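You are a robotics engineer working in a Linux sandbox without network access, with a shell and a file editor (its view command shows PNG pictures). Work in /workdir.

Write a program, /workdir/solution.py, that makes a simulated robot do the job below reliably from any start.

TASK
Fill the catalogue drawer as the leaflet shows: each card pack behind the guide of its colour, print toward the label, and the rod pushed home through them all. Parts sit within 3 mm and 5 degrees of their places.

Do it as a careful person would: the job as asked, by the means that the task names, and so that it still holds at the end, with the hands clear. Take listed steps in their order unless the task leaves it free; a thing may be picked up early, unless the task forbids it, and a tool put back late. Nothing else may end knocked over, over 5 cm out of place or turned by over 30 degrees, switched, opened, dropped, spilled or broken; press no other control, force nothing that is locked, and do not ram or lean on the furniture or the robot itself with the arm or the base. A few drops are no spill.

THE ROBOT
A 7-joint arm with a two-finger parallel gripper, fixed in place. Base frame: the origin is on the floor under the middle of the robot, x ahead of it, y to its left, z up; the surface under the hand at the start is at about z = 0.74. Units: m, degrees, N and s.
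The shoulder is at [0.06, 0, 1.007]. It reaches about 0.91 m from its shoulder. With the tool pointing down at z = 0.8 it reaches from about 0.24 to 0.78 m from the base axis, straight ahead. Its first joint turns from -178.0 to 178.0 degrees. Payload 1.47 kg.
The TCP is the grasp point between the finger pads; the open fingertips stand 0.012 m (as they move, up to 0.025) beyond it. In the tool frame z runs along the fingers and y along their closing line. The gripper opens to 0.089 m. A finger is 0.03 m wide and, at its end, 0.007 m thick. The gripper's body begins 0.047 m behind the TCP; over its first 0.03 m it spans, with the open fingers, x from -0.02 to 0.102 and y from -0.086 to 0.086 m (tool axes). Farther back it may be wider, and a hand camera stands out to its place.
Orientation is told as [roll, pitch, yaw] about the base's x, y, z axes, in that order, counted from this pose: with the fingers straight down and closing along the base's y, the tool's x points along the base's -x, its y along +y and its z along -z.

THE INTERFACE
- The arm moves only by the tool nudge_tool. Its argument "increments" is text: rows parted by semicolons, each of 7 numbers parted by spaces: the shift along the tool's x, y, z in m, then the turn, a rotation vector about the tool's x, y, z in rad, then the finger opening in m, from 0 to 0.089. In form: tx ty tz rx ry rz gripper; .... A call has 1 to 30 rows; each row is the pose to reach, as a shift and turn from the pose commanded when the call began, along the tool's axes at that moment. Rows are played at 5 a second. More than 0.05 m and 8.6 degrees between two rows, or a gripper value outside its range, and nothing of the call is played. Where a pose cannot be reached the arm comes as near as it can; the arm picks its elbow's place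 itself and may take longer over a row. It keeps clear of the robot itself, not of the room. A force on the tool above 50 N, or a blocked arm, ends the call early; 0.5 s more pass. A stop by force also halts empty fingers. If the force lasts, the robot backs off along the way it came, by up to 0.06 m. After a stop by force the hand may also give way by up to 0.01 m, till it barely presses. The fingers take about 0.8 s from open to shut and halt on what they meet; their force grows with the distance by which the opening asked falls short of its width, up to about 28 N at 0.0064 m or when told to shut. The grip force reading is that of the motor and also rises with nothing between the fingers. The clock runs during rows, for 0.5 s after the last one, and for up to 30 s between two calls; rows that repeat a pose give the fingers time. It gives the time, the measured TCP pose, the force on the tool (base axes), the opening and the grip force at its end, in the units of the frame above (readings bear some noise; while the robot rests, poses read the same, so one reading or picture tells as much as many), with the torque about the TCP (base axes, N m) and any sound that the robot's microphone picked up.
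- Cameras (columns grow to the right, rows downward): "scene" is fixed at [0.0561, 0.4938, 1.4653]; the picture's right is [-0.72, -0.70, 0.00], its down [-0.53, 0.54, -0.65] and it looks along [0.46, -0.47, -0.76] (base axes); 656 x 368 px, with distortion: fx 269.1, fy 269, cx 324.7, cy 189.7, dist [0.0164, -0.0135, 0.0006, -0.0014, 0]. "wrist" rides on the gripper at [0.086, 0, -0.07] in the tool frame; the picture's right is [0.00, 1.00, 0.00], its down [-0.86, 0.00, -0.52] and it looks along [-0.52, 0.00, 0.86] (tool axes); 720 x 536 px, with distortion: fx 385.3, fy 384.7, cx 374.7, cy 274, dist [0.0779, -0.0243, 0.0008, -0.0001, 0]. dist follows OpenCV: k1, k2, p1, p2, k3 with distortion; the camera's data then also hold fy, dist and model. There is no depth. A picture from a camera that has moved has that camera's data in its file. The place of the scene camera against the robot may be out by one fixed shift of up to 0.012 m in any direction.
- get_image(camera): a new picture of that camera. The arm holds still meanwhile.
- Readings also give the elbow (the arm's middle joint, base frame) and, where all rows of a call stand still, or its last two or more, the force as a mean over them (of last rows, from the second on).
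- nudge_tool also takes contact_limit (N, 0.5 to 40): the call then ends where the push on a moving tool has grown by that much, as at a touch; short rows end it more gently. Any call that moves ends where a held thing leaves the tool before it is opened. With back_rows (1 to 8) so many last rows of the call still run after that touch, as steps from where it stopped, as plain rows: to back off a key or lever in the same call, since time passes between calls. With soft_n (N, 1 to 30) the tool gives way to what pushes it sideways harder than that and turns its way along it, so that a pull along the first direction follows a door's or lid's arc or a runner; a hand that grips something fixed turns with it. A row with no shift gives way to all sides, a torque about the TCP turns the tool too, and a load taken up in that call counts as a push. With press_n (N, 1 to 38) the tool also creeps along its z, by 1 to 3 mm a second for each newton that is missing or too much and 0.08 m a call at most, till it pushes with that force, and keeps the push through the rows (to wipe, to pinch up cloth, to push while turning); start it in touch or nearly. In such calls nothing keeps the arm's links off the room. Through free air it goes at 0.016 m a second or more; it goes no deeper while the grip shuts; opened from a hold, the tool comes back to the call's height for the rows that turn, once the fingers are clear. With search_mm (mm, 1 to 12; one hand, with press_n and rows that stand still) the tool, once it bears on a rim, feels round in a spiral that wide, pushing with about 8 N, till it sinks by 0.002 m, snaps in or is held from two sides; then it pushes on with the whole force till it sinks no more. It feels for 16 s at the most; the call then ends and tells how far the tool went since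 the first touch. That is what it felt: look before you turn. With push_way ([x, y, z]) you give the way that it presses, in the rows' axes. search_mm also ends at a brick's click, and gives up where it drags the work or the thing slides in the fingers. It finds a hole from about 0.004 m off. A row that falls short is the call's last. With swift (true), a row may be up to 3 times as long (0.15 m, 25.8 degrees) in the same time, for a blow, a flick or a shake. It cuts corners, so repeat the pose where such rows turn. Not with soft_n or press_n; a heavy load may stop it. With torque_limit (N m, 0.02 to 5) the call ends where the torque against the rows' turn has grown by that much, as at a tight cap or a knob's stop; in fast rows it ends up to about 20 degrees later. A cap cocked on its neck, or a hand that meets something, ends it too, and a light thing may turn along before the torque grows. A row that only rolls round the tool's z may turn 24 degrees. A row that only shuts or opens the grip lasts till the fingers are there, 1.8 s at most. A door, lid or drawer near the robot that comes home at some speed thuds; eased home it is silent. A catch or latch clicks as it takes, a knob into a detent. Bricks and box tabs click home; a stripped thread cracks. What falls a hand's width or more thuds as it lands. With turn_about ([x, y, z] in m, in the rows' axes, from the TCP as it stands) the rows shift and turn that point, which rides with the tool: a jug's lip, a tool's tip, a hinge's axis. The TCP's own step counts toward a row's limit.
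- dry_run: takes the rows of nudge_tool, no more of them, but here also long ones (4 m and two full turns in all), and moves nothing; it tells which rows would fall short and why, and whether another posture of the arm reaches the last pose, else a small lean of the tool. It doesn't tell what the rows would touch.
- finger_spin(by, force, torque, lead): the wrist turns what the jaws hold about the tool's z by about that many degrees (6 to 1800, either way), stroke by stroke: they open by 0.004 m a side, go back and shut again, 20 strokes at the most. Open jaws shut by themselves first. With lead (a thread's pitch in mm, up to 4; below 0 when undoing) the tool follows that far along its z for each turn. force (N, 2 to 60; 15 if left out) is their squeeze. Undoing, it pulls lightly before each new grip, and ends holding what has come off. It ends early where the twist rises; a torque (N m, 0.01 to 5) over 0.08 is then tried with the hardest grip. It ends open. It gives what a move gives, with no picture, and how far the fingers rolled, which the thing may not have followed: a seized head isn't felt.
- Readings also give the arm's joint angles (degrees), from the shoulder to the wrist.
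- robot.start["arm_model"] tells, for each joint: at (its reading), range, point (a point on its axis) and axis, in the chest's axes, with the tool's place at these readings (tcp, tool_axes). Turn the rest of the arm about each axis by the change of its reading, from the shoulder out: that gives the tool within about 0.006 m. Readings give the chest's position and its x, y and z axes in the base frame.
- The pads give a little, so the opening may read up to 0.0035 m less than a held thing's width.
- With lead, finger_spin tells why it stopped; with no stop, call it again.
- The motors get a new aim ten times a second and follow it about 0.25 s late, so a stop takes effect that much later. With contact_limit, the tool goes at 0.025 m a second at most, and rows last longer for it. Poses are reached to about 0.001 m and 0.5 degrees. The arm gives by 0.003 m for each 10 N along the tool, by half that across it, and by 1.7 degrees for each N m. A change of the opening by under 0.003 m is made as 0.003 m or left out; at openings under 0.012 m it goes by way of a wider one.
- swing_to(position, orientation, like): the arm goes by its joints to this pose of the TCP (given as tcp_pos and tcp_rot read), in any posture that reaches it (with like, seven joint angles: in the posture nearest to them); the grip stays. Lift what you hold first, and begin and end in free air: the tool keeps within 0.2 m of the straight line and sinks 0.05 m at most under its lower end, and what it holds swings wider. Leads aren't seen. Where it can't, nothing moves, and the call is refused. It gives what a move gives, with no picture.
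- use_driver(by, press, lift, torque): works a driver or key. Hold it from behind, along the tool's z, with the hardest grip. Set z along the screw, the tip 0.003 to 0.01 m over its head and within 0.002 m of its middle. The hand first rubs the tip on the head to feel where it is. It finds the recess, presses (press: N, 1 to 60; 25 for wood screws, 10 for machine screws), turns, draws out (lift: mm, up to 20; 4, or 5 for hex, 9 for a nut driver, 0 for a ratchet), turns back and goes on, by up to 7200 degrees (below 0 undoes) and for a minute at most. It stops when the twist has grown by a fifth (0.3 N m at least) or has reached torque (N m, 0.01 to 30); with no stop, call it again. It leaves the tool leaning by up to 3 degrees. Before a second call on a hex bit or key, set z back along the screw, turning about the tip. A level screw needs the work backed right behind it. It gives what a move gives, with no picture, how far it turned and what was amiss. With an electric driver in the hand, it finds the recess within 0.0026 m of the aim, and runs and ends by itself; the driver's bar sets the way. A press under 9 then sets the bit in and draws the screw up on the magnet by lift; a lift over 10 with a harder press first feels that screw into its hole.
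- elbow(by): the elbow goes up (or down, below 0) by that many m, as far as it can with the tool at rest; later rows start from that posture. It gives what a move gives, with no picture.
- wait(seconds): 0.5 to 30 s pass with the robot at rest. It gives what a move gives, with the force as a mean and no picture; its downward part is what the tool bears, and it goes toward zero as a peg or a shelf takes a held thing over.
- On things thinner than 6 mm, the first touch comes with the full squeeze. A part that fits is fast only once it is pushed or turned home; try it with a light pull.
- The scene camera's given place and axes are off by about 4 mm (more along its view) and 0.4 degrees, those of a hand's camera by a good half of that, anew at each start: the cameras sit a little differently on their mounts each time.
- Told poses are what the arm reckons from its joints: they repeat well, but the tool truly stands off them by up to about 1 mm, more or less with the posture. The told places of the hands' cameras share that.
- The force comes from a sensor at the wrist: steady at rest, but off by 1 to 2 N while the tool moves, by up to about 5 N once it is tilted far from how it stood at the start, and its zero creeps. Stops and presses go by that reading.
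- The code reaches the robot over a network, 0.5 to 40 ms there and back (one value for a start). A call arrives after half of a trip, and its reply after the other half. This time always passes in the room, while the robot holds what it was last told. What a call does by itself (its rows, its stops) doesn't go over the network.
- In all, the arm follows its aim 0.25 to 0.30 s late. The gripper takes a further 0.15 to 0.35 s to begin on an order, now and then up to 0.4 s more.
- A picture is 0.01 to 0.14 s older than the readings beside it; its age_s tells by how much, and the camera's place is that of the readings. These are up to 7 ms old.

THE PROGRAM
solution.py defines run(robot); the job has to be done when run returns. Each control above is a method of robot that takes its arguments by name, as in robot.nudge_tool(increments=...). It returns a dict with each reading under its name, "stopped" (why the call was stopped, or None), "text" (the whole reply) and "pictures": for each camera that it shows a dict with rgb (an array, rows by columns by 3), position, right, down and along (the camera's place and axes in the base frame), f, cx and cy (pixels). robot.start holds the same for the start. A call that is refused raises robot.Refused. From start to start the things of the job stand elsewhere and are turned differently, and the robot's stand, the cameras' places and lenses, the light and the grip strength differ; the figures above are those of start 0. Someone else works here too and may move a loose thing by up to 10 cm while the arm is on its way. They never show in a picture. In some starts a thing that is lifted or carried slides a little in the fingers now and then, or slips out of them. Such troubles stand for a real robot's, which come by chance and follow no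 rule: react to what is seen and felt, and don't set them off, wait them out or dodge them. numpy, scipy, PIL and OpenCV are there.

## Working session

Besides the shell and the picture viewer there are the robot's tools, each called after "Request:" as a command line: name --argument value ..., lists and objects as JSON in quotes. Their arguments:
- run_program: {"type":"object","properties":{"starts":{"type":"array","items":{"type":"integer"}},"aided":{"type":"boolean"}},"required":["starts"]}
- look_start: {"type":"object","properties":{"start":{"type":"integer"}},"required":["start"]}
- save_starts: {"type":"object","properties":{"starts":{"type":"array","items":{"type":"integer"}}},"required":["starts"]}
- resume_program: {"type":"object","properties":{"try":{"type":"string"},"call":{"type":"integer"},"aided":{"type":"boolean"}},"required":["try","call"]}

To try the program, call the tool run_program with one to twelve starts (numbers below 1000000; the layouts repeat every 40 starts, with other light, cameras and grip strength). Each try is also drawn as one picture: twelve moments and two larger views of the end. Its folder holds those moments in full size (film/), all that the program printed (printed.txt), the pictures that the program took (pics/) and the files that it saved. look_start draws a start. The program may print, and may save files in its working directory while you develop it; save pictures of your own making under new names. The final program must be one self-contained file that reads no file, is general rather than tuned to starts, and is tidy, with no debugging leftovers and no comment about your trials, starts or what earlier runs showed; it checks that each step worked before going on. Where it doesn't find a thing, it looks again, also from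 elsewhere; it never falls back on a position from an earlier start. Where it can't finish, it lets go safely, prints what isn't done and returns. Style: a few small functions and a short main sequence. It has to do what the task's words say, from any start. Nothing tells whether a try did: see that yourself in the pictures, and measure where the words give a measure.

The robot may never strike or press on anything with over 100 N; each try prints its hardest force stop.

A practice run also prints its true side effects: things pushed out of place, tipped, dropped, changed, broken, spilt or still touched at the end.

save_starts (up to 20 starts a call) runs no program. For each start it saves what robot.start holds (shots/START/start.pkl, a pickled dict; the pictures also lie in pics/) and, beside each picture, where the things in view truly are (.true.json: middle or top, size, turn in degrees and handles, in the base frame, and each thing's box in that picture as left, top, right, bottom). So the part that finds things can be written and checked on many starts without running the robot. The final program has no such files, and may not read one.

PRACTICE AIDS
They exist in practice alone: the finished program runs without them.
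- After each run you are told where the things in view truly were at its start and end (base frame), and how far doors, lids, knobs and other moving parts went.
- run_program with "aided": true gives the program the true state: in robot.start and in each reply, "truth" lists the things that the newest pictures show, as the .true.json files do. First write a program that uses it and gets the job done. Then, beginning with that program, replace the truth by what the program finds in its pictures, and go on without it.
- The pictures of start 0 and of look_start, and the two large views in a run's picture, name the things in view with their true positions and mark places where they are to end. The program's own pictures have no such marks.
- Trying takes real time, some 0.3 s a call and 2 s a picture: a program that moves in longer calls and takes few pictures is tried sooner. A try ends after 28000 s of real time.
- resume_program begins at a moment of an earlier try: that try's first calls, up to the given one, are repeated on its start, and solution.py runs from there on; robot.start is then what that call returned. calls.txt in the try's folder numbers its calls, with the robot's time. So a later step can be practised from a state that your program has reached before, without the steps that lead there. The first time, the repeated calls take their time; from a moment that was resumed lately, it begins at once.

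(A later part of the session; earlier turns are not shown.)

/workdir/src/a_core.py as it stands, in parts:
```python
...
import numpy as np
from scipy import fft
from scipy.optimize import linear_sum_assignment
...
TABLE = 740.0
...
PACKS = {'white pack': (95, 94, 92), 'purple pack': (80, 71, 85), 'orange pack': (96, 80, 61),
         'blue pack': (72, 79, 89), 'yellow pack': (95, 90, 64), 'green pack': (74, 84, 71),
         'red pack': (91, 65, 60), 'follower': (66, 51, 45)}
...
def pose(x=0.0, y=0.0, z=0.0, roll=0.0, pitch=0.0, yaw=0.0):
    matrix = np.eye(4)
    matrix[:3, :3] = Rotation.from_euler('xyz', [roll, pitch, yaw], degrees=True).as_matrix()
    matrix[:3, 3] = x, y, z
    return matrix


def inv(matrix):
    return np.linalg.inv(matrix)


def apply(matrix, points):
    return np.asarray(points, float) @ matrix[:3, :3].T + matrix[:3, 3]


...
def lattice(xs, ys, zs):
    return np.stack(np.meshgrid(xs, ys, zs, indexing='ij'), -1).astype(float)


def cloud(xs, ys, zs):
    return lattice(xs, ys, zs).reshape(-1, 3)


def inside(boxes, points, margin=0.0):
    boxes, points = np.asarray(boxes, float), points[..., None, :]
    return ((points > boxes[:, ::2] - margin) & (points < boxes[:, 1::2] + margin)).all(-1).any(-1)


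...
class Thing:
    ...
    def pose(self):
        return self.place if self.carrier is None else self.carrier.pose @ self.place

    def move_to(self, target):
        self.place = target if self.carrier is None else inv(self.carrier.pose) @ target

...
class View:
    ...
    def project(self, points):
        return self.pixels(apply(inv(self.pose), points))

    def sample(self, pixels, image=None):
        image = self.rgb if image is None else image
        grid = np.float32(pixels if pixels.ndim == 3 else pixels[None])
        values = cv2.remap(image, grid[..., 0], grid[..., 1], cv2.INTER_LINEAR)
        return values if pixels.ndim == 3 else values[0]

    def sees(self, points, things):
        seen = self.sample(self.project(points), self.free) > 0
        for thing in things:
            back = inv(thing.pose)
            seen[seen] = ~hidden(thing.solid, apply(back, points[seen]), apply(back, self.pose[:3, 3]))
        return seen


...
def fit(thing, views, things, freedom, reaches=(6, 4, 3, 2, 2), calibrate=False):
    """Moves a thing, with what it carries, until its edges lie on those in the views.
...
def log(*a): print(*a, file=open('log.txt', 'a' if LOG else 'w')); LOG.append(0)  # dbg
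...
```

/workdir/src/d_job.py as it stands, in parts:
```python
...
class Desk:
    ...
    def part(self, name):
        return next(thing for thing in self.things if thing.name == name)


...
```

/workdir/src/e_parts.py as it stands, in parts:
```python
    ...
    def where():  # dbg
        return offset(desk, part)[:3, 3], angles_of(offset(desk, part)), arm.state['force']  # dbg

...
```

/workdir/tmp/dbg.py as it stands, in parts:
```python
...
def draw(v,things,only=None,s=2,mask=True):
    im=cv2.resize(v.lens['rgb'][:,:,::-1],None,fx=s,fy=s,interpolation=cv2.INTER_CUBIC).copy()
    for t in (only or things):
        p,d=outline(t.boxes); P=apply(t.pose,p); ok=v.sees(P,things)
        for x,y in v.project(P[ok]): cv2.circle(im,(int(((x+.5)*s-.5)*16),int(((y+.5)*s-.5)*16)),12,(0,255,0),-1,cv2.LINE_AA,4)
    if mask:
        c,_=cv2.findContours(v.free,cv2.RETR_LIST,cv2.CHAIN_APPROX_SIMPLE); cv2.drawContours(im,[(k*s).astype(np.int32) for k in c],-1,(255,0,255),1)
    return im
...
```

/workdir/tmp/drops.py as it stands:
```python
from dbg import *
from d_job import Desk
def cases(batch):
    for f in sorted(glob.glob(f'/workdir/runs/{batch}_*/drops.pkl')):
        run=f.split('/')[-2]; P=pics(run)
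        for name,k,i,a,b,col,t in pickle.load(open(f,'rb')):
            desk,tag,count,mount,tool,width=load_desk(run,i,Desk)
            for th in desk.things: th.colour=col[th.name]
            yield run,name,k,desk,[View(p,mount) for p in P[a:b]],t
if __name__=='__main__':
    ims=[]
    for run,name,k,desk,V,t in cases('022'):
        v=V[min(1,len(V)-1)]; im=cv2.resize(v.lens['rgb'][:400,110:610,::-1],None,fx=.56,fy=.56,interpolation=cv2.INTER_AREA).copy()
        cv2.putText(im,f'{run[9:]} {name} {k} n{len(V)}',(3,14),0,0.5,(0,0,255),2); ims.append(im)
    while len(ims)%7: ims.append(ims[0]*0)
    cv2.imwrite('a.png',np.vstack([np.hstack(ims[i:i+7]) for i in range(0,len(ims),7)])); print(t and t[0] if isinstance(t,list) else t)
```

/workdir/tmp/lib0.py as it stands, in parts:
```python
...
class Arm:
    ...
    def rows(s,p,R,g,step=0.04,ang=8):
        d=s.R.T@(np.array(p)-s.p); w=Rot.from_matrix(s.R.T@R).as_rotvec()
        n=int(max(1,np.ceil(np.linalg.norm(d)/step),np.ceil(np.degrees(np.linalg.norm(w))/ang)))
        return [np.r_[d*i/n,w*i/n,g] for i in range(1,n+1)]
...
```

View /workdir/tmp/a.png

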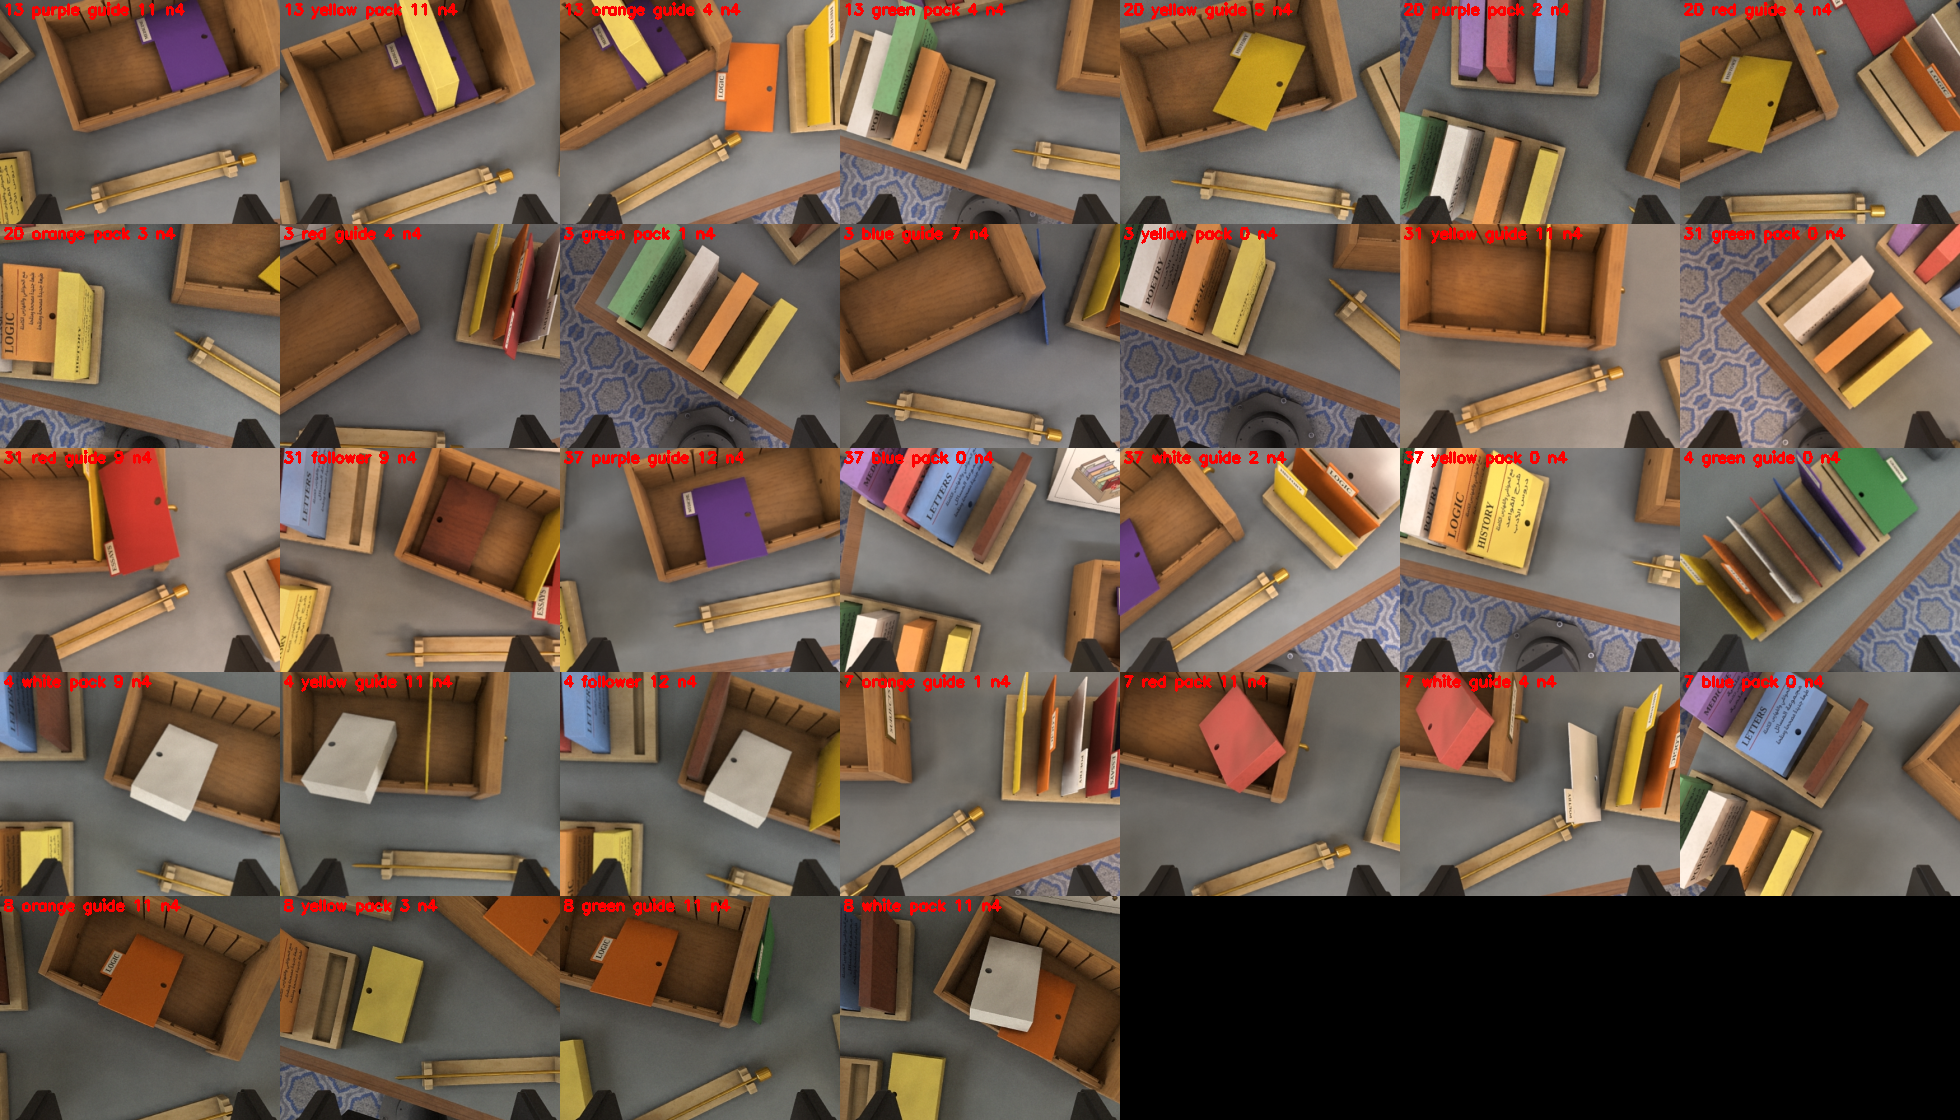

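```bash
cd /workdir/tmp && cat > t24.py <<'E'
from drops import *
def true_of(t,name,desk):
    # the truth lists things in view only; match by kind and by nearness to nothing known
    kind={'guide':'guide card','pack':'card pack'}.get(name.split()[-1],'follower block')
    C=[x for x in t if x['name']==kind]
    known=[apply(p.pose,(0,0,47 if 'guide' in p.name else 37.5)) for p in desk.things if p.name!=name and p.name.split()[-1]==name.split()[-1]]
    return C,known
if __name__=='__main__':
  seen={}
  for run,name,k,desk,V,t in cases('022'):
    C,known=true_of(t,name,desk); old=seen.setdefault(run,[])
    C=[c for c in C if min([np.linalg.norm(np.array(c['centre'])*1e3-q) for q in known+old]+[99])>4]
    old+= [np.array(c['centre'])*1e3 for c in C]
    cast=np.exp(np.mean([np.log(desk.part(n).colour*100/PACKS[n]) for n in PACKS if n!='follower'],0))
    for c in C[:2]:
        P=np.array(c['centre'])*1e3+cloud((-4,0,4),(-4,0,4),0)
        print(run[9:],name,c['tilt'],*[np.round(100*np.median(v.sample(v.project(P)),0)/cast).astype(int) for v in V],'cast',cast)
E
python t24.py | sort -k3,3 -k2,2
```

```text
4 follower 0 [51 40 33] [65 51 44] [51 39 32] [64 50 44] cast [0.97 0.96 0.95]
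31 follower 90 [63 46 37] [63 45 37] [66 50 42] [64 48 42] cast [1.07 1.03 1.  ]
3 blue guide 16 [41 51 67] [55 57 58] [73 61 46] [49 54 64] cast [0.98 0.95 0.95]
4 green guide 108 [53 73 54] [56 76 58] [63 79 65] [60 79 61] cast [0.97 0.96 0.95]
8 green guide 21 [45 61 43] [50 64 47] [77 66 51] [51 64 48] cast [0.89 0.89 0.87]
13 orange guide 90 [90 64 42] [93 67 41] [94 68 44] [92 66 44] cast [1.05 1.04 1.03]
7 orange guide 0 [66 46 32] [57 40 22] [52 33 14] [53 36 19] cast [1.01 0.99 0.98]
8 orange guide 90 [86 59 33] [82 56 29] [83 57 30] [86 59 33] cast [0.89 0.89 0.87]
13 purple guide 90 [57 44 63] [59 46 67] [64 51 73] [62 49 69] cast [1.05 1.04 1.03]
37 purple guide 92 [58 45 65] [60 47 69] [64 51 73] [63 50 72] cast [1.04 1.03 1.01]
20 red guide 90 [77 43 40] [82 46 43] [84 49 47] [83 48 46] cast [1.   0.99 0.99]
3 red guide 29 [59 36 34] [67 46 44] [0 0 0] [45 43 42] cast [0.98 0.95 0.95]
31 red guide 115 [80 45 41] [83 46 41] [86 50 47] [80 46 42] cast [1.07 1.03 1.  ]
37 white guide 25 [83 79 76] [86 81 79] [0 0 0] [85 81 79] cast [1.04 1.03 1.01]
7 white guide 40 [86 81 74] [92 87 80] [92 88 82] [90 86 79] cast [1.01 0.99 0.98]
20 yellow guide 103 [85 76 35] [87 78 36] [91 82 40] [89 80 39] cast [1.   0.99 0.99]
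31 yellow guide 0 [81 70 25] [61 50 33] [80 70 29] [61 51 41] cast [1.07 1.03 1.  ]
4 yellow guide 25 [94 85 40] [63 53 39] [84 75 34] [68 58 44] cast [0.97 0.96 0.95]
37 blue pack 26 [62 68 79] [66 72 82] [70 76 86] [65 69 79] cast [1.04 1.03 1.01]
7 blue pack 90 [65 72 82] [69 77 88] [59 66 76] [67 74 85] cast [1.01 0.99 0.98]
13 green pack 0 [80 65 49] [48 52 41] [76 86 72] [74 82 69] cast [1.05 1.04 1.03]
3 green pack 0 [47 52 44] [52 61 50] [65 76 63] [75 85 72] cast [0.98 0.95 0.95]
31 green pack 90 [52 50 48] [79 72 61] [58 67 55] [58 67 55] cast [1.07 1.03 1.  ]
20 orange pack 90 [0 0 0] [82 68 51] [84 68 52] [45 44 42] cast [1.   0.99 0.99]
20 purple pack 24 [79 71 83] [78 69 84] [71 62 78] [79 70 84] cast [1.   0.99 0.99]
7 red pack 74 [87 62 58] [88 62 58] [94 66 62] [91 63 60] cast [1.01 0.99 0.98]
4 white pack 85 [84 81 78] [88 86 83] [90 88 84] [84 82 79] cast [0.97 0.96 0.95]
8 white pack 90 [87 85 81] [86 83 80] [81 78 75] [80 77 74] cast [0.89 0.89 0.87]
13 yellow pack 10 [79 72 48] [93 88 61] [93 87 60] [88 82 58] cast [1.05 1.04 1.03]
3 yellow pack 0 [95 90 61] [92 87 62] [77 71 49] [93 88 62] cast [0.98 0.95 0.95]
37 yellow pack 22 [70 57 40] [77 62 45] [94 78 60] [86 68 49] cast [1.04 1.03 1.01]
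37 yellow pack 55 [89 85 64] [93 88 62] [93 86 61] [93 88 64] cast [1.04 1.03 1.01]
8 yellow pack 90 [87 82 56] [88 82 56] [90 84 57] [89 83 57] cast [0.89 0.89 0.87]
```

```bash
cd /workdir/src && cat > bb_locate.py <<'E'
from b_find import *

# The half turns about its middle that leave a part's body as it is.
HALF_TURNS = [pose(), pose(yaw=180), pose(roll=180), pose(pitch=180)]


def middle_of(part):
    return pose(z=part.boxes[0][5] / 2)


def likeness(view, colour):
    """For each pixel: -1 where it differs from the colour, 1 where it is like it, 0 if like much of the picture too."""
    shade = np.log((view.rgb + 0.05) / (colour + 0.05))
    light = shade.mean(2)
    match = np.exp(-shade.var(2) / 0.035 ** 2 / 2 - (light / 0.5) ** 4)
    step = np.clip(12 + light / 0.06, 0, 23).astype(int)
    share = np.bincount(step.ravel(), match.ravel(), 24) / match.size
    return np.float32(match * (1 + 1 / (1 + (share[step] / 0.025) ** 2)) - 1)


def likely_poses(part, views, things, around):
    """The poses of a part near a point that fit best into where the views show its colour."""
    steps = np.arange(-200, 201, 5)
    grid = lattice(around[0] + steps, around[1] + steps, TABLE + np.arange(-5, 151, 5))
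    value, maps = np.zeros(grid.shape[:3]), [likeness(view, part.colour) for view in views]
    for points, sheet in zip(grid, value):
        points = points.reshape(-1, 3)
        votes = [view.sample(view.project(points), image) * view.sees(points, things) for view, image in zip(views, maps)]
        taken = np.any([inside(thing.solid, apply(inv(thing.pose), points), -2) for thing in things], 0)
        sheet.flat = np.where(taken | (points[:, 2] < TABLE), -1, np.mean(votes, 0) + 0.5 * np.min(votes, 0))
    half = np.ptp(np.reshape(part.boxes[0], (3, 2)), axis=1) / 2
    body = cloud(*(np.linspace(1 - h, h - 1, int(h / 7) + 1 + (h > 2)) for h in half))

    def score(turns, places):
        cells = (body @ turns.as_matrix().transpose(0, 2, 1) + places[:, None] - grid[0, 0, 0]) / 5
        return ndimage.map_coordinates(value, cells.T, order=1, cval=-1).mean(0)

    random = np.random.default_rng(0)
    weights = np.maximum(ndimage.uniform_filter(value, 3).ravel(), 0.01) ** 3
    places = random.choice(grid.reshape(-1, 3), 3000, p=weights / weights.sum())
    turns = Rotation.random(3000, random)
    scores = score(turns, places)
    for spread, count in zip(np.geomspace(25, 0.7, 120), np.geomspace(3000, 30, 120)):
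        keep = np.argsort(-scores)[:int(count)]
        turns, places, scores = turns[keep], places[keep], scores[keep]
        noise = spread * random.normal(size=(len(keep), 6)) * (random.random((len(keep), 6)) < 0.6)
        trial = turns * Rotation.from_rotvec(1.5 * noise[:, 3:], degrees=True), places + turns.apply(noise[:, :3])
        gain = score(*trial) - scores
        if (gain > 0).any():
            turns[gain > 0], places[gain > 0], scores[gain > 0] = trial[0][gain > 0], trial[1][gain > 0], (scores + gain)[gain > 0]
    poses = []
    for turn, place, s in zip(turns, places, scores):
        frame = pose(*place, *turn.as_euler('xyz', degrees=True))
        if all(np.abs(np.abs(apply(inv(other) @ frame, np.diag(half))) - np.diag(half)).max() > 4 for other, _ in poses):
            poses.append((frame, s))
    return [(frame @ inv(middle_of(part)), s) for frame, s in poses[:6]]
E
sed -i 's/from scipy import fft/from scipy import fft, ndimage/' a_core.py
cd ../tmp && cat > t25.py <<'E'
from drops import *
from bb_locate import *
import time,multiprocessing as mp
cv2.setNumThreads(1)
def all_cases():
    prev={}
    for n,(run,name,k,desk,V,t) in enumerate(cases('022')): yield n,run,name,k,desk,V,t
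def work(run):
    out=[]; known={}
    for n,r,name,k,desk,V,t in all_cases():
        if r!=run: continue
        for nm,p in known.items(): desk.part(nm).move_to(p)
        part=desk.part(name); t0=time.time(); around=part.pose[:3,3].copy()
        others=[x for x in desk.things if x is not part]
        L=likely_poses(part,V,others,around); t1=time.time(); res=[]
        for p,s in L:
            for h in HALF_TURNS if 'guide' in name else HALF_TURNS[:1]:
                part.move_to(p@middle_of(part)@h@inv(middle_of(part)))
                q=fit(part,V,desk.things,(6,6,6,5,5,5),reaches=(10,6,4,3,2)); res.append((q+0.3*s,q,s,part.pose))
        _,q,s,p=max(res,key=lambda r:r[0]); part.move_to(p); known[name]=p
        c=apply(p,(0,0,47 if 'guide' in name else part.boxes[0][5]/2)); err=min(np.linalg.norm(np.array(x['centre'])*1e3-c) for x in t)
        print(n,run[9:],name,'q %.2f s %.2f err %.1f'%(q,s,err),'n',len(L),np.round([x[1] for x in L],2),'t %.0f %.0f'%(t1-t0,time.time()-t1),flush=True)
        v=V[1]; im=draw(v,desk.things,[part],s=1,mask=False); u=v.project(c).astype(int).clip(140,(720-140,536-140))
        im=im[u[1]-140:u[1]+140,u[0]-140:u[0]+140].copy(); cv2.putText(im,f'{n} {name} {q:.2f}',(3,14),0,0.5,(0,0,255),2); out.append((n,im,p))
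    return out
if __name__=='__main__':
    runs=sorted({c[1] for c in all_cases()})
    with mp.Pool(2) as pool: R=sorted(sum(pool.map(work,runs),[]),key=lambda r:r[0])
    pickle.dump([r[2] for r in R],open('located.pkl','wb')); ims=[r[1] for r in R]
    while len(ims)%7: ims.append(ims[0]*0)
    cv2.imwrite('a.png',np.vstack([np.hstack(ims[i:i+7]) for i in range(0,len(ims),7)]))
E
OMP_NUM_THREADS=1 OPENBLAS_NUM_THREADS=1 python t25.py | sort -n
```

```text
0 13 purple guide q 0.85 s 0.31 err 1.0 n 6 [0.33 0.31 0.31 0.31 0.31 0.29] t 4 2
1 13 yellow pack q 0.96 s 0.06 err 0.6 n 6 [0.06 0.05 0.05 0.05 0.05 0.04] t 5 0
2 13 orange guide q 0.94 s 0.10 err 0.9 n 6 [0.1  0.1  0.1  0.09 0.09 0.09] t 4 2
3 13 green pack q 0.81 s 0.14 err 1.0 n 3 [0.14 0.13 0.12] t 5 0
4 20 yellow guide q 0.13 s 0.42 err 9.0 n 2 [0.43 0.42] t 4 1
5 20 purple pack q 0.96 s 0.35 err 1.0 n 2 [0.35 0.34] t 5 0
6 20 red guide q 0.92 s 0.06 err 1.0 n 6 [0.07 0.06 0.06 0.05 0.05 0.04] t 4 2
7 20 orange pack q 0.20 s 0.14 err 80.9 n 3 [0.14 0.14 0.14] t 5 0
8 3 red guide q 0.65 s -0.02 err 17.8 n 3 [-0.   -0.01 -0.02] t 4 1
9 3 green pack q 0.98 s 0.38 err 1.1 n 2 [0.38 0.37] t 5 0
10 3 blue guide q 0.37 s -0.09 err 77.4 n 6 [-0.04 -0.05 -0.09 -0.09 -0.11 -0.11] t 4 1
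11 3 yellow pack q 0.43 s 0.21 err 8.5 n 5 [0.24 0.23 0.22 0.21 0.21] t 5 0
12 31 yellow guide q 0.65 s -0.09 err 89.4 n 6 [-0.06 -0.07 -0.07 -0.08 -0.09 -0.1 ] t 4 0
13 31 green pack q 0.50 s -0.17 err 201.9 n 6 [-0.14 -0.15 -0.15 -0.16 -0.17 -0.18] t 5 0
14 31 red guide q 0.19 s 0.35 err 20.1 n 5 [0.36 0.35 0.35 0.35 0.35] t 4 2
15 31 follower q 0.77 s 0.36 err 0.5 n 6 [0.36 0.35 0.35 0.34 0.34 0.33] t 5 0
16 37 purple guide q 0.89 s -0.08 err 130.2 n 6 [-0.04 -0.05 -0.05 -0.06 -0.06 -0.08] t 4 1
17 37 blue pack q 0.49 s 0.68 err 13.9 n 1 [0.68] t 5 0
18 37 white guide q 0.34 s 0.13 err 10.3 n 4 [0.13 0.13 0.12 0.12] t 4 1
19 37 yellow pack q 0.39 s 0.45 err 19.9 n 4 [0.45 0.44 0.44 0.44] t 5 0
20 4 green guide q 0.89 s 0.10 err 1.0 n 6 [0.11 0.1  0.08 0.08 0.07 0.06] t 4 2
21 4 white pack q 0.17 s 0.28 err 16.9 n 4 [0.28 0.28 0.28 0.28] t 5 0
22 4 yellow guide q 0.30 s -0.07 err 81.2 n 6 [-0.07 -0.13 -0.14 -0.14 -0.15 -0.15] t 4 1
23 4 follower q 0.76 s 0.29 err 0.7 n 2 [0.29 0.28] t 4 0
24 7 orange guide q 0.40 s -0.05 err 25.5 n 6 [-0.01 -0.03 -0.03 -0.04 -0.05 -0.05] t 4 1
25 7 red pack q 0.34 s 0.50 err 5.1 n 2 [0.5  0.49] t 4 0
26 7 white guide q 0.74 s 0.39 err 2.5 n 2 [0.39 0.39] t 4 1
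27 7 blue pack q 0.37 s 0.50 err 27.2 n 3 [0.51 0.5  0.5 ] t 5 0
28 8 orange guide q 0.53 s -0.16 err 164.2 n 6 [-0.04 -0.07 -0.13 -0.14 -0.15 -0.16] t 4 1
29 8 yellow pack q 0.13 s 0.16 err 27.2 n 1 [0.16] t 4 0
30 8 green guide q 0.87 s 0.22 err 0.7 n 5 [0.22 0.19 0.19 0.19 0.19] t 4 1
31 8 white pack q 0.13 s 0.10 err 19.3 n 4 [0.1 0.1 0.1 0.1] t 4 0
```

```bash
cd /workdir/tmp && cat > t26.py <<'E'
from drops import *
import bb_locate; from bb_locate import *
sel=list(map(int,sys.argv[1:])); rows=[]
for n,(run,name,k,desk,V,t) in enumerate(cases('022')):
    if n in sel:
        v=V[1]; L=likeness(v,desk.part(name).colour); print(n,name,desk.part(name).colour)
        a=cv2.resize(v.lens['rgb'][:400,60:660,::-1],None,fx=.5,fy=.5); b=cv2.resize(cv2.cvtColor(np.uint8(np.clip((L[:400,60:660]+1)*127,0,255)),cv2.COLOR_GRAY2BGR),None,fx=.5,fy=.5)
        a=a.copy(); cv2.putText(a,f'{n} {name}',(3,14),0,0.5,(0,0,255),2); rows.append(np.hstack([a,b]))
while len(rows)%3: rows.append(rows[0]*0)
cv2.imwrite('a.png',np.vstack([np.hstack(rows[i:i+3]) for i in range(0,len(rows),3)]))
E
python t26.py 4 7 10 14 16 17 21 25 28 29 31 15
```

```text
4 yellow guide [0.79 0.7  0.33]
7 orange pack [0.96 0.78 0.59]
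10 blue guide [0.38 0.42 0.55]
14 red guide [0.74 0.41 0.36]
15 follower [0.73 0.54 0.45]
16 purple guide [0.59 0.5  0.59]
17 blue pack [0.75 0.8  0.9 ]
21 white pack [0.93 0.91 0.88]
25 red pack [0.93 0.65 0.6 ]
28 orange guide [0.63 0.46 0.32]
29 yellow pack [0.86 0.81 0.56]
31 white pack [0.86 0.84 0.81]
```

View /workdir/tmp/a.png

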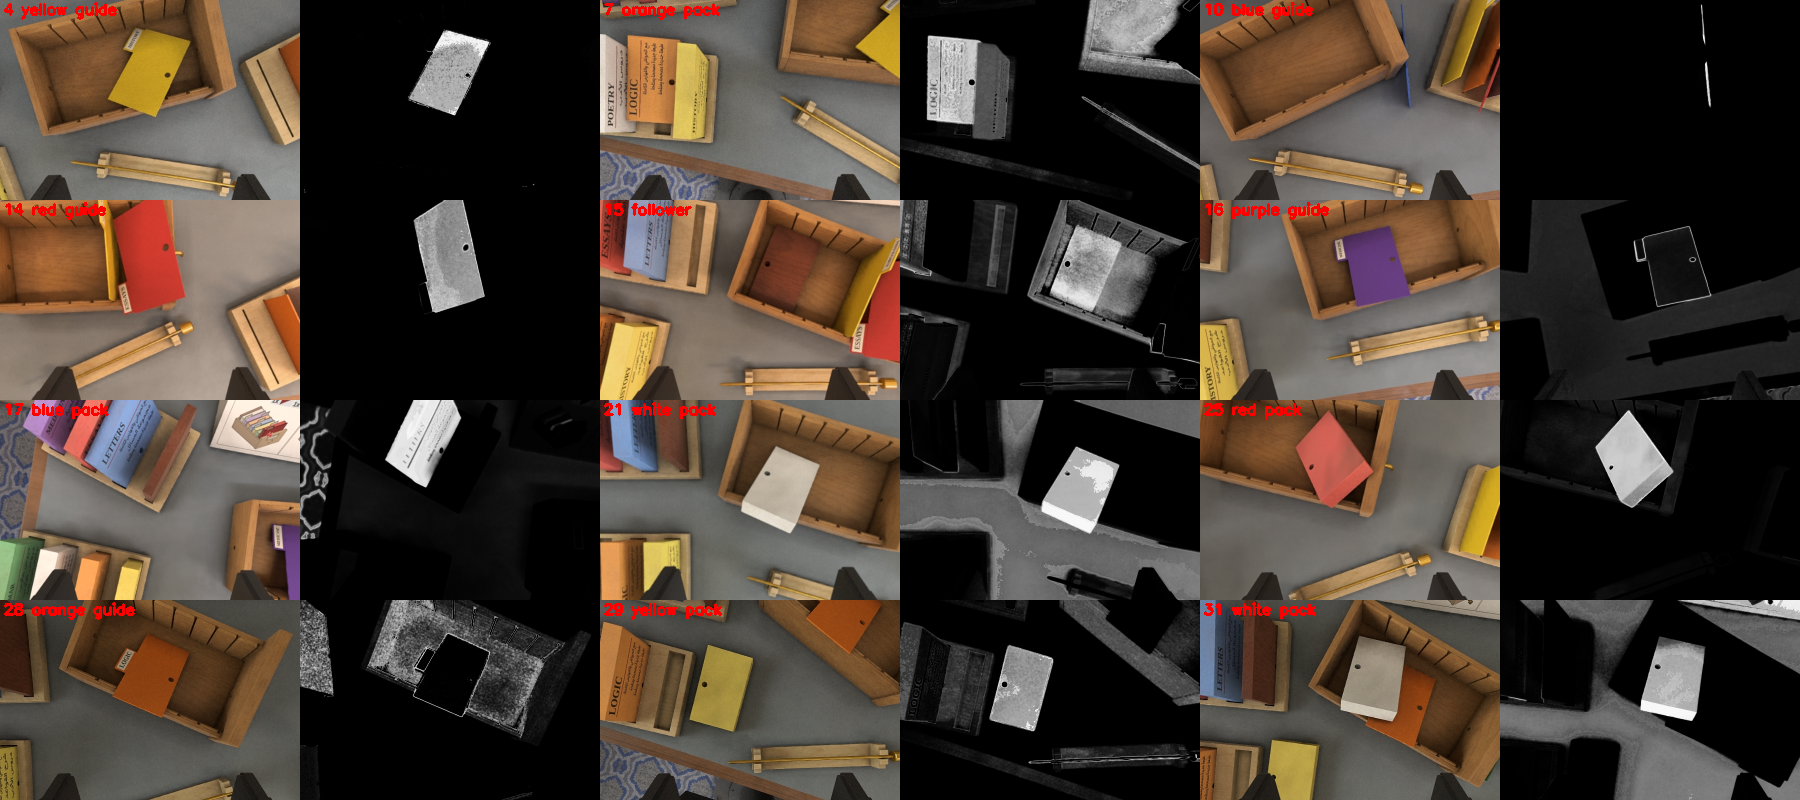

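```bash
cd /workdir; ls; ls src tmp; wc -l src/*.py; cat src/build.py; cat src/a_core.py
```

```text
pics
runs
shots
solution.py
src
start0
tmp
src:
a_core.py
b_find.py
bb_locate.py
build.py
c_arm.py
d_job.py
e_parts.py
f_rod.py
g_room.py
m_main.py

tmp:
RL.pkl
W.pkl
a.png
b.png
ba.py
ba0.pkl
col.py
colours.pkl
data.py
dbg.py
drops.py
kin.py
l1.txt
l2.txt
lay.py
lib0.py
located.pkl
m1.py
m_scene_0.png
m_scene_10.png
m_wrist_0.png
m_wrist_10.png
meas.py
mont.py
mp.py
o1.png
o2.png
placed.py
reach.py
res.py
show.py
src_v1
stress.py
sum.sh
t1.py
t10.py
t11.py
t12.py
t13.py
t14.py
t15.py
t16.py
t2.py
t20.py
t21.py
t22.py
t23.py
t24.py
t25.py
t26.py
t3.py
t4.py
t5.py
t6.py
t7.py
t8.py
t9.py
tab.py
x1.py
x2.py
x3.py
x4.py
x5.py
x6.py
z1.py
z2.py
z3.py
z4.py
z5.py
z6.py
  277 src/a_core.py
  130 src/b_find.py
   56 src/bb_locate.py
   12 src/build.py
  151 src/c_arm.py
  134 src/d_job.py
  222 src/e_parts.py
  136 src/f_rod.py
   96 src/g_room.py
   17 src/m_main.py
 1231 total
import sys,re
final='final' in sys.argv
extra=[a for a in sys.argv[1:] if a.endswith('.py')]
out=''
import glob
for f in sorted(glob.glob('/workdir/src/[a-y]_*.py'))+extra:
    s=open(f).read()
    s=re.sub(r'^from [a-z]_\w+ import \*\n','',s,flags=re.M)
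    out+=s.strip('\n')+'\n\n\n'
if final: out=''.join(l for l in out.splitlines(True) if not l.rstrip().endswith('# dbg'))
out=re.sub(r'\n{4,}','\n\n\n',out).rstrip('\n')+'\n'
open('/workdir/solution.py','w').write(out); compile(out,'solution','exec'); print(len(out.splitlines()),'lines')
import contextlib
import itertools

import cv2
import numpy as np
from scipy import fft, ndimage
from scipy.optimize import linear_sum_assignment
from scipy.spatial.transform import Rotation

# Lengths are in mm and angles in degrees. A box is (x0, x1, y0, y1, z0, z1) in its thing's frame.
TABLE = 740.0
SLOTS = -90 + 32 * np.arange(7)
DRAWER = [(-144.5, -134, -73.5, 73.5, 0, 66), (-134, 108, 67.5, 73.5, 0, 66), (-134, 108, -73.5, -67.5, 0, 66),
          (108, 126, -78, 78, 0, 94), (-134, 108, -67.5, 67.5, 0, 14),
          *((x - 1.3, x + 1.3, y - 0.15, y + 0.15, 18, 54) for x in SLOTS for y in (-63.3, 63.3))]
RIBS_AND_PULL = [(-134, 108, 63.5, 67.5, 14, 64), (-134, 108, -67.5, -63.5, 14, 64), (126, 145, -3, 3, 43, 58)]
CONTENTS = [(-134, 108, -67, 67, 14, 108)]
PACK = [(-12, 12, -62.5, 62.5, 0, 75)]
FOLLOWER = [(-7, 7, -62.5, 62.5, 0, 78)]
GUIDE = [(-1, 1, -67, 67, 0, 75)]
PACK_STAND = [(-108, 108, -72, 72, 0, 18)]
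GUIDE_STAND = [(-126, 126, -75.5, 75.5, 0, 26)]
ROD = [(-272, 0, -2.4, 2.4, -0.3, 0.3), (0, 20, -9, 9, -0.3, 0.3)]
REST = [(-228, -9, -20, 20, 0, 6), (-228, -216, -20, 20, 6, 29), (-21, -9, -20, 20, 6, 29)]
LEAFLET = [(-210, 210, 12 * i, 170, 20 * i, 20 * i + 27) for i in range(13)]

# The leaflet's order, from the back of the drawer to its label, with the place of each guide's tab.
TABS = {'white': -42, 'purple': 42, 'orange': 0, 'blue': -42, 'yellow': 42, 'green': 0, 'red': -42}
# The red, green and blue of each part, up to the light's strength and cast.
PACKS = {'white pack': (95, 94, 92), 'purple pack': (80, 71, 85), 'orange pack': (96, 80, 61),
         'blue pack': (72, 79, 89), 'yellow pack': (95, 90, 64), 'green pack': (74, 84, 71),
         'red pack': (91, 65, 60), 'follower': (66, 51, 45)}
GUIDES = {'white guide': (73, 68, 64), 'purple guide': (52, 43, 57), 'orange guide': (75, 55, 35),
          'blue guide': (39, 45, 59), 'yellow guide': (81, 72, 37), 'green guide': (39, 52, 39),
          'red guide': (64, 39, 37)}
ON_TABLE = (5, 5, 0, 0, 0, 3)
CARRY = 185
CAMERA = (86, 0, -70, -31.1, 0, 90)
CELL = 4.0
GRID = np.stack(np.meshgrid(np.arange(-300, 1140, CELL), np.arange(-960, 960, CELL)), -1)


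# ---------------------------------------------------------------- geometry

def pose(x=0.0, y=0.0, z=0.0, roll=0.0, pitch=0.0, yaw=0.0):
    matrix = np.eye(4)
    matrix[:3, :3] = Rotation.from_euler('xyz', [roll, pitch, yaw], degrees=True).as_matrix()
    matrix[:3, 3] = x, y, z
    return matrix


def inv(matrix):
    return np.linalg.inv(matrix)


def apply(matrix, points):
    return np.asarray(points, float) @ matrix[:3, :3].T + matrix[:3, 3]


def yaw_of(matrix):
    return np.degrees(np.arctan2(matrix[1, 0], matrix[0, 0]))


def wrap(angle):
    return (angle + 180) % 360 - 180


def azimuth(matrix):
    return np.degrees(np.arctan2(matrix[1, 3], matrix[0, 3]))


def angles_of(matrix):
    return Rotation.from_matrix(matrix[:3, :3]).as_euler('xyz', degrees=True)


def apart(first, second):
    return np.linalg.norm((first - second)[:3, 3])


def lattice(xs, ys, zs):
    return np.stack(np.meshgrid(xs, ys, zs, indexing='ij'), -1).astype(float)


def cloud(xs, ys, zs):
    return lattice(xs, ys, zs).reshape(-1, 3)


def inside(boxes, points, margin=0.0):
    boxes, points = np.asarray(boxes, float), points[..., None, :]
    return ((points > boxes[:, ::2] - margin) & (points < boxes[:, 1::2] + margin)).all(-1).any(-1)


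def hidden(boxes, points, eye):
    """Tells which of the points the boxes hide from the eye."""
    boxes = np.asarray(boxes, float)
    ray = (points - eye)[:, None] + 1e-9
    low, high = (boxes[:, ::2] + 0.05 - eye) / ray, (boxes[:, 1::2] - 0.05 - eye) / ray
    enter, leave = np.minimum(low, high).max(-1), np.maximum(low, high).min(-1)
    return ((enter < leave) & (enter < 1) & (leave > 0)).any(-1)


def outline(boxes, step=3.0):
    """Points along the outer edges of a body made of boxes, and the direction of the edge at each."""
    points, directions = [], []
    for box in np.reshape(boxes, (-1, 3, 2)).astype(float):
        for a, b, c in ((0, 1, 2), (1, 2, 0), (2, 0, 1)):
            count = int((box[a, 1] - box[a, 0]) / step)
            edge = np.zeros((2, 2, count, 3))
            edge[..., a] = np.linspace(*box[a], 2 * count + 1)[1::2]
            edge[..., b], edge[..., c] = box[b][:, None, None], box[c][:, None]
            edge, axes = edge.reshape(-1, 3), np.eye(3)
            filled = sum(inside(boxes, edge + 0.2 * (i * axes[b] + j * axes[c])) for i in (-1, 1) for j in (-1, 1))
            points.append(edge[filled == 1])
            directions.append(np.tile(axes[a], (len(points[-1]), 1)))
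    return np.vstack(points), np.vstack(directions)


class Thing:
    """A rigid thing: its boxes, and its pose on the table or on the thing that carries it."""

    def __init__(self, name, boxes, place, carrier=None, faint=()):
        self.name, self.boxes, self.place, self.carrier, self.faint = name, boxes, place, carrier, faint
        self.colour = None

    @property
    def solid(self):
        return [*self.boxes, *self.faint]

    @property
    def pose(self):
        return self.place if self.carrier is None else self.carrier.pose @ self.place

    def move_to(self, target):
        self.place = target if self.carrier is None else inv(self.carrier.pose) @ target

    def hand_over(self, carrier):
        where, self.carrier = self.pose, carrier
        self.move_to(where)

    def load(self, things):
        return [thing for thing in things if thing.carrier is self]

    def meets(self, points, margin):
        return inside(self.solid, apply(inv(self.pose), points), margin).any()

    def edges(self, things):
        """The outline of the thing and of what it carries."""
        pieces = [(np.eye(4), *outline(self.boxes))] + [(t.place, *outline(t.boxes)) for t in self.load(things)]
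        return (np.vstack([apply(place, points) for place, points, _ in pieces]),
                np.vstack([directions @ place[:3, :3].T for place, _, directions in pieces]))


# ---------------------------------------------------------------- vision

class View:
    """A picture of the wrist camera. The mount is the camera's error on the hand, shared by all views."""

    def __init__(self, picture, mount, opening=89.0):
        self.rgb = cv2.GaussianBlur(np.sqrt(picture['rgb'].astype(np.float32) / 255), (0, 0), 0.8)
        self.told = np.eye(4)
        self.told[:3] = np.column_stack([picture['right'], picture['down'], picture['along'],
                                         1000 * np.array(picture['position'])])
        self.lens, self.mount = picture, mount
        self.free = np.zeros(self.rgb.shape[:2], np.uint8)
        self.free[4:-4, 4:-4] = 1
        for side in (-1, 1):
            inner, outer = side * (opening / 2 - 3), side * (opening / 2 + 14)
            corners = [(x, y, z) for x in (-18, 18) for y, z in
                       ((inner, 28 - 0.0018 * opening ** 2), (outer, 28 - 0.0018 * opening ** 2),
                        (inner, -35), (outer + side * 22, -35))]
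            pixels = self.pixels(apply(inv(pose(*CAMERA)), corners))
            cv2.fillConvexPoly(self.free, cv2.convexHull(pixels.astype(np.int32)), 0)

    @property
    def pose(self):
        return self.told @ pose(*self.mount)

    def pixels(self, local):
        k1, k2, p1, p2, _ = self.lens['dist']
        x, y = (np.clip(local[..., i] / np.maximum(local[..., 2], 1), -1.5, 1.5) for i in (0, 1))
        r = x * x + y * y
        radial = 1 + k1 * r + k2 * r * r
        return np.stack([(x * radial + 2 * p1 * x * y + p2 * (r + 2 * x * x)) * self.lens['f'] + self.lens['cx'],
                         (y * radial + 2 * p2 * x * y + p1 * (r + 2 * y * y)) * self.lens['fy'] + self.lens['cy']], -1)

    def project(self, points):
        return self.pixels(apply(inv(self.pose), points))

    def sample(self, pixels, image=None):
        image = self.rgb if image is None else image
        grid = np.float32(pixels if pixels.ndim == 3 else pixels[None])
        values = cv2.remap(image, grid[..., 0], grid[..., 1], cv2.INTER_LINEAR)
        return values if pixels.ndim == 3 else values[0]

    def sees(self, points, things):
        seen = self.sample(self.project(points), self.free) > 0
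        for thing in things:
            back = inv(thing.pose)
            seen[seen] = ~hidden(thing.solid, apply(back, points[seen]), apply(back, self.pose[:3, 3]))
        return seen


def match_edges(view, points, directions, reach):
    """For points on expected edges: the pixel of the nearby edge in the picture, the normal, and its strength."""
    pixels = view.project(points)
    along = view.project(points + directions) - pixels
    along /= np.linalg.norm(along, axis=1, keepdims=True) + 1e-9
    normal = along[:, ::-1] * [1, -1]
    offsets = np.arange(-reach - 1, reach + 1.1, 0.5)
    line = pixels[:, None] + offsets[:, None] * normal[:, None]
    profile = sum(view.sample(line + shift * along[:, None]) for shift in (-2, -1, 0, 1, 2)) / 5
    slope = np.linalg.norm(profile[:, 2:] - profile[:, :-2], axis=2)
    before, middle, after = slope[:, :-2], slope[:, 1:-1], slope[:, 2:]
    peaks = np.where((middle >= before) & (middle > after), middle, 0)
    best = np.arange(len(points)), np.argmax(np.sqrt(peaks) / (1 + (offsets[2:-2] / reach) ** 2), axis=1)
    between = 0.25 * (before - after)[best] / np.minimum((before - 2 * middle + after)[best], -1e-6)
    found = pixels + (offsets[2:-2][best[1]] + np.clip(between, -0.25, 0.25))[:, None] * normal
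    return found, normal, peaks[best]


def fit(thing, views, things, freedom, reaches=(6, 4, 3, 2, 2), calibrate=False):
    """Moves a thing, with what it carries, until its edges lie on those in the views.

    freedom is how far each of its six coordinates may be off. Returns the share of edges that were found."""
    start, mount = thing.pose, views[0].mount
    points, directions = thing.edges(things)
    spread = np.r_[freedom, np.array([3, 3, 3, 0.3, 0.3, 0.3]) * calibrate]
    free, state, mount_before = np.flatnonzero(spread), np.zeros(12), mount.copy()

    def errors(values):
        frame, camera = start @ pose(*values[:6]), pose(*(mount_before + values[6:]))
        return np.concatenate([((view.pixels(apply(inv(view.told @ camera) @ frame, p)) - found) * normal).sum(1)
                               for view, p, found, normal, _ in matches])

    for reach in reaches:
        matches, lengthwise, frame = [], [], thing.pose
        for view in views:
            seen = view.sees(apply(frame, points), things)
            if seen.any():
                matches.append((view, points[seen], *match_edges(
                    view, apply(frame, points[seen]), directions[seen] @ frame[:3, :3].T, reach)))
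                lengthwise.append(np.abs(directions[seen, 0]) > 0.5)
        if sum(len(match[1]) for match in matches) < 20:
            return 0.0
        strength = np.concatenate([match[4] for match in matches])
        for _ in range(3):
            error = errors(state)
            jacobian = np.column_stack([(errors(state + 0.01 * np.eye(12)[i]) - error) / 0.01 for i in free])
            weight = 0.2 * np.minimum(strength / 0.04, 1) ** 2 / (1 + (error / (0.3 * reach)) ** 2) ** 2
            state[free] -= np.linalg.solve(jacobian.T @ (weight[:, None] * jacobian) + np.diag(spread[free] ** -2.0),
                                           jacobian.T @ (weight * error) + state[free] / spread[free] ** 2)
        thing.move_to(start @ pose(*state[:6]))
        mount[:] = mount_before + state[6:]
    good, lengthwise = (np.abs(errors(state)) < 1.2) & (strength > 0.012), np.concatenate(lengthwise)
    share = min((good[group].sum() + 10 * good.mean()) / (group.sum() + 10) for group in (lengthwise, ~lengthwise))
    return share * min(len(good) / 30, 1)


def best_fit(thing, views, things, freedom=ON_TABLE, shifts=((0,), (0, 5), (0, -5), (5,), (-5,)), **options):
    """The best of several fits, each begun with another shift, as edges that lie close together can be mixed up."""
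    mount = views[0].mount
    start, mount_before, fits = thing.place, mount.copy(), []
    for shift in shifts:
        thing.place, mount[:] = start @ pose(*shift), mount_before
        fits.append((fit(thing, views, things, freedom, **options), thing.place, mount.copy()))
        if fits[-1][0] > 0.85:
            break
    quality, thing.place, mount[:] = max(fits, key=lambda result: result[0] + 0.03 * (result is fits[0]))
    return quality
np.set_printoptions(precision=1, suppress=True, linewidth=200)  # dbg
LOG = []  # dbg
def log(*a): print(*a, file=open('log.txt', 'a' if LOG else 'w')); LOG.append(0)  # dbg
SNAPS = []  # dbg
def snap(tag, arm, desk):  # dbg
    import pickle  # dbg
    SNAPS.append((tag, arm.count, arm.mount.copy(), arm.pose, arm.aim, arm.width, [(t.name, t.boxes, t.pose, 'hand' if t.carrier is arm else t.carrier and desk.things.index(t.carrier), t.faint) for t in desk.things]))  # dbg
    pickle.dump(SNAPS, open('snaps.pkl', 'wb'))  # dbg
```

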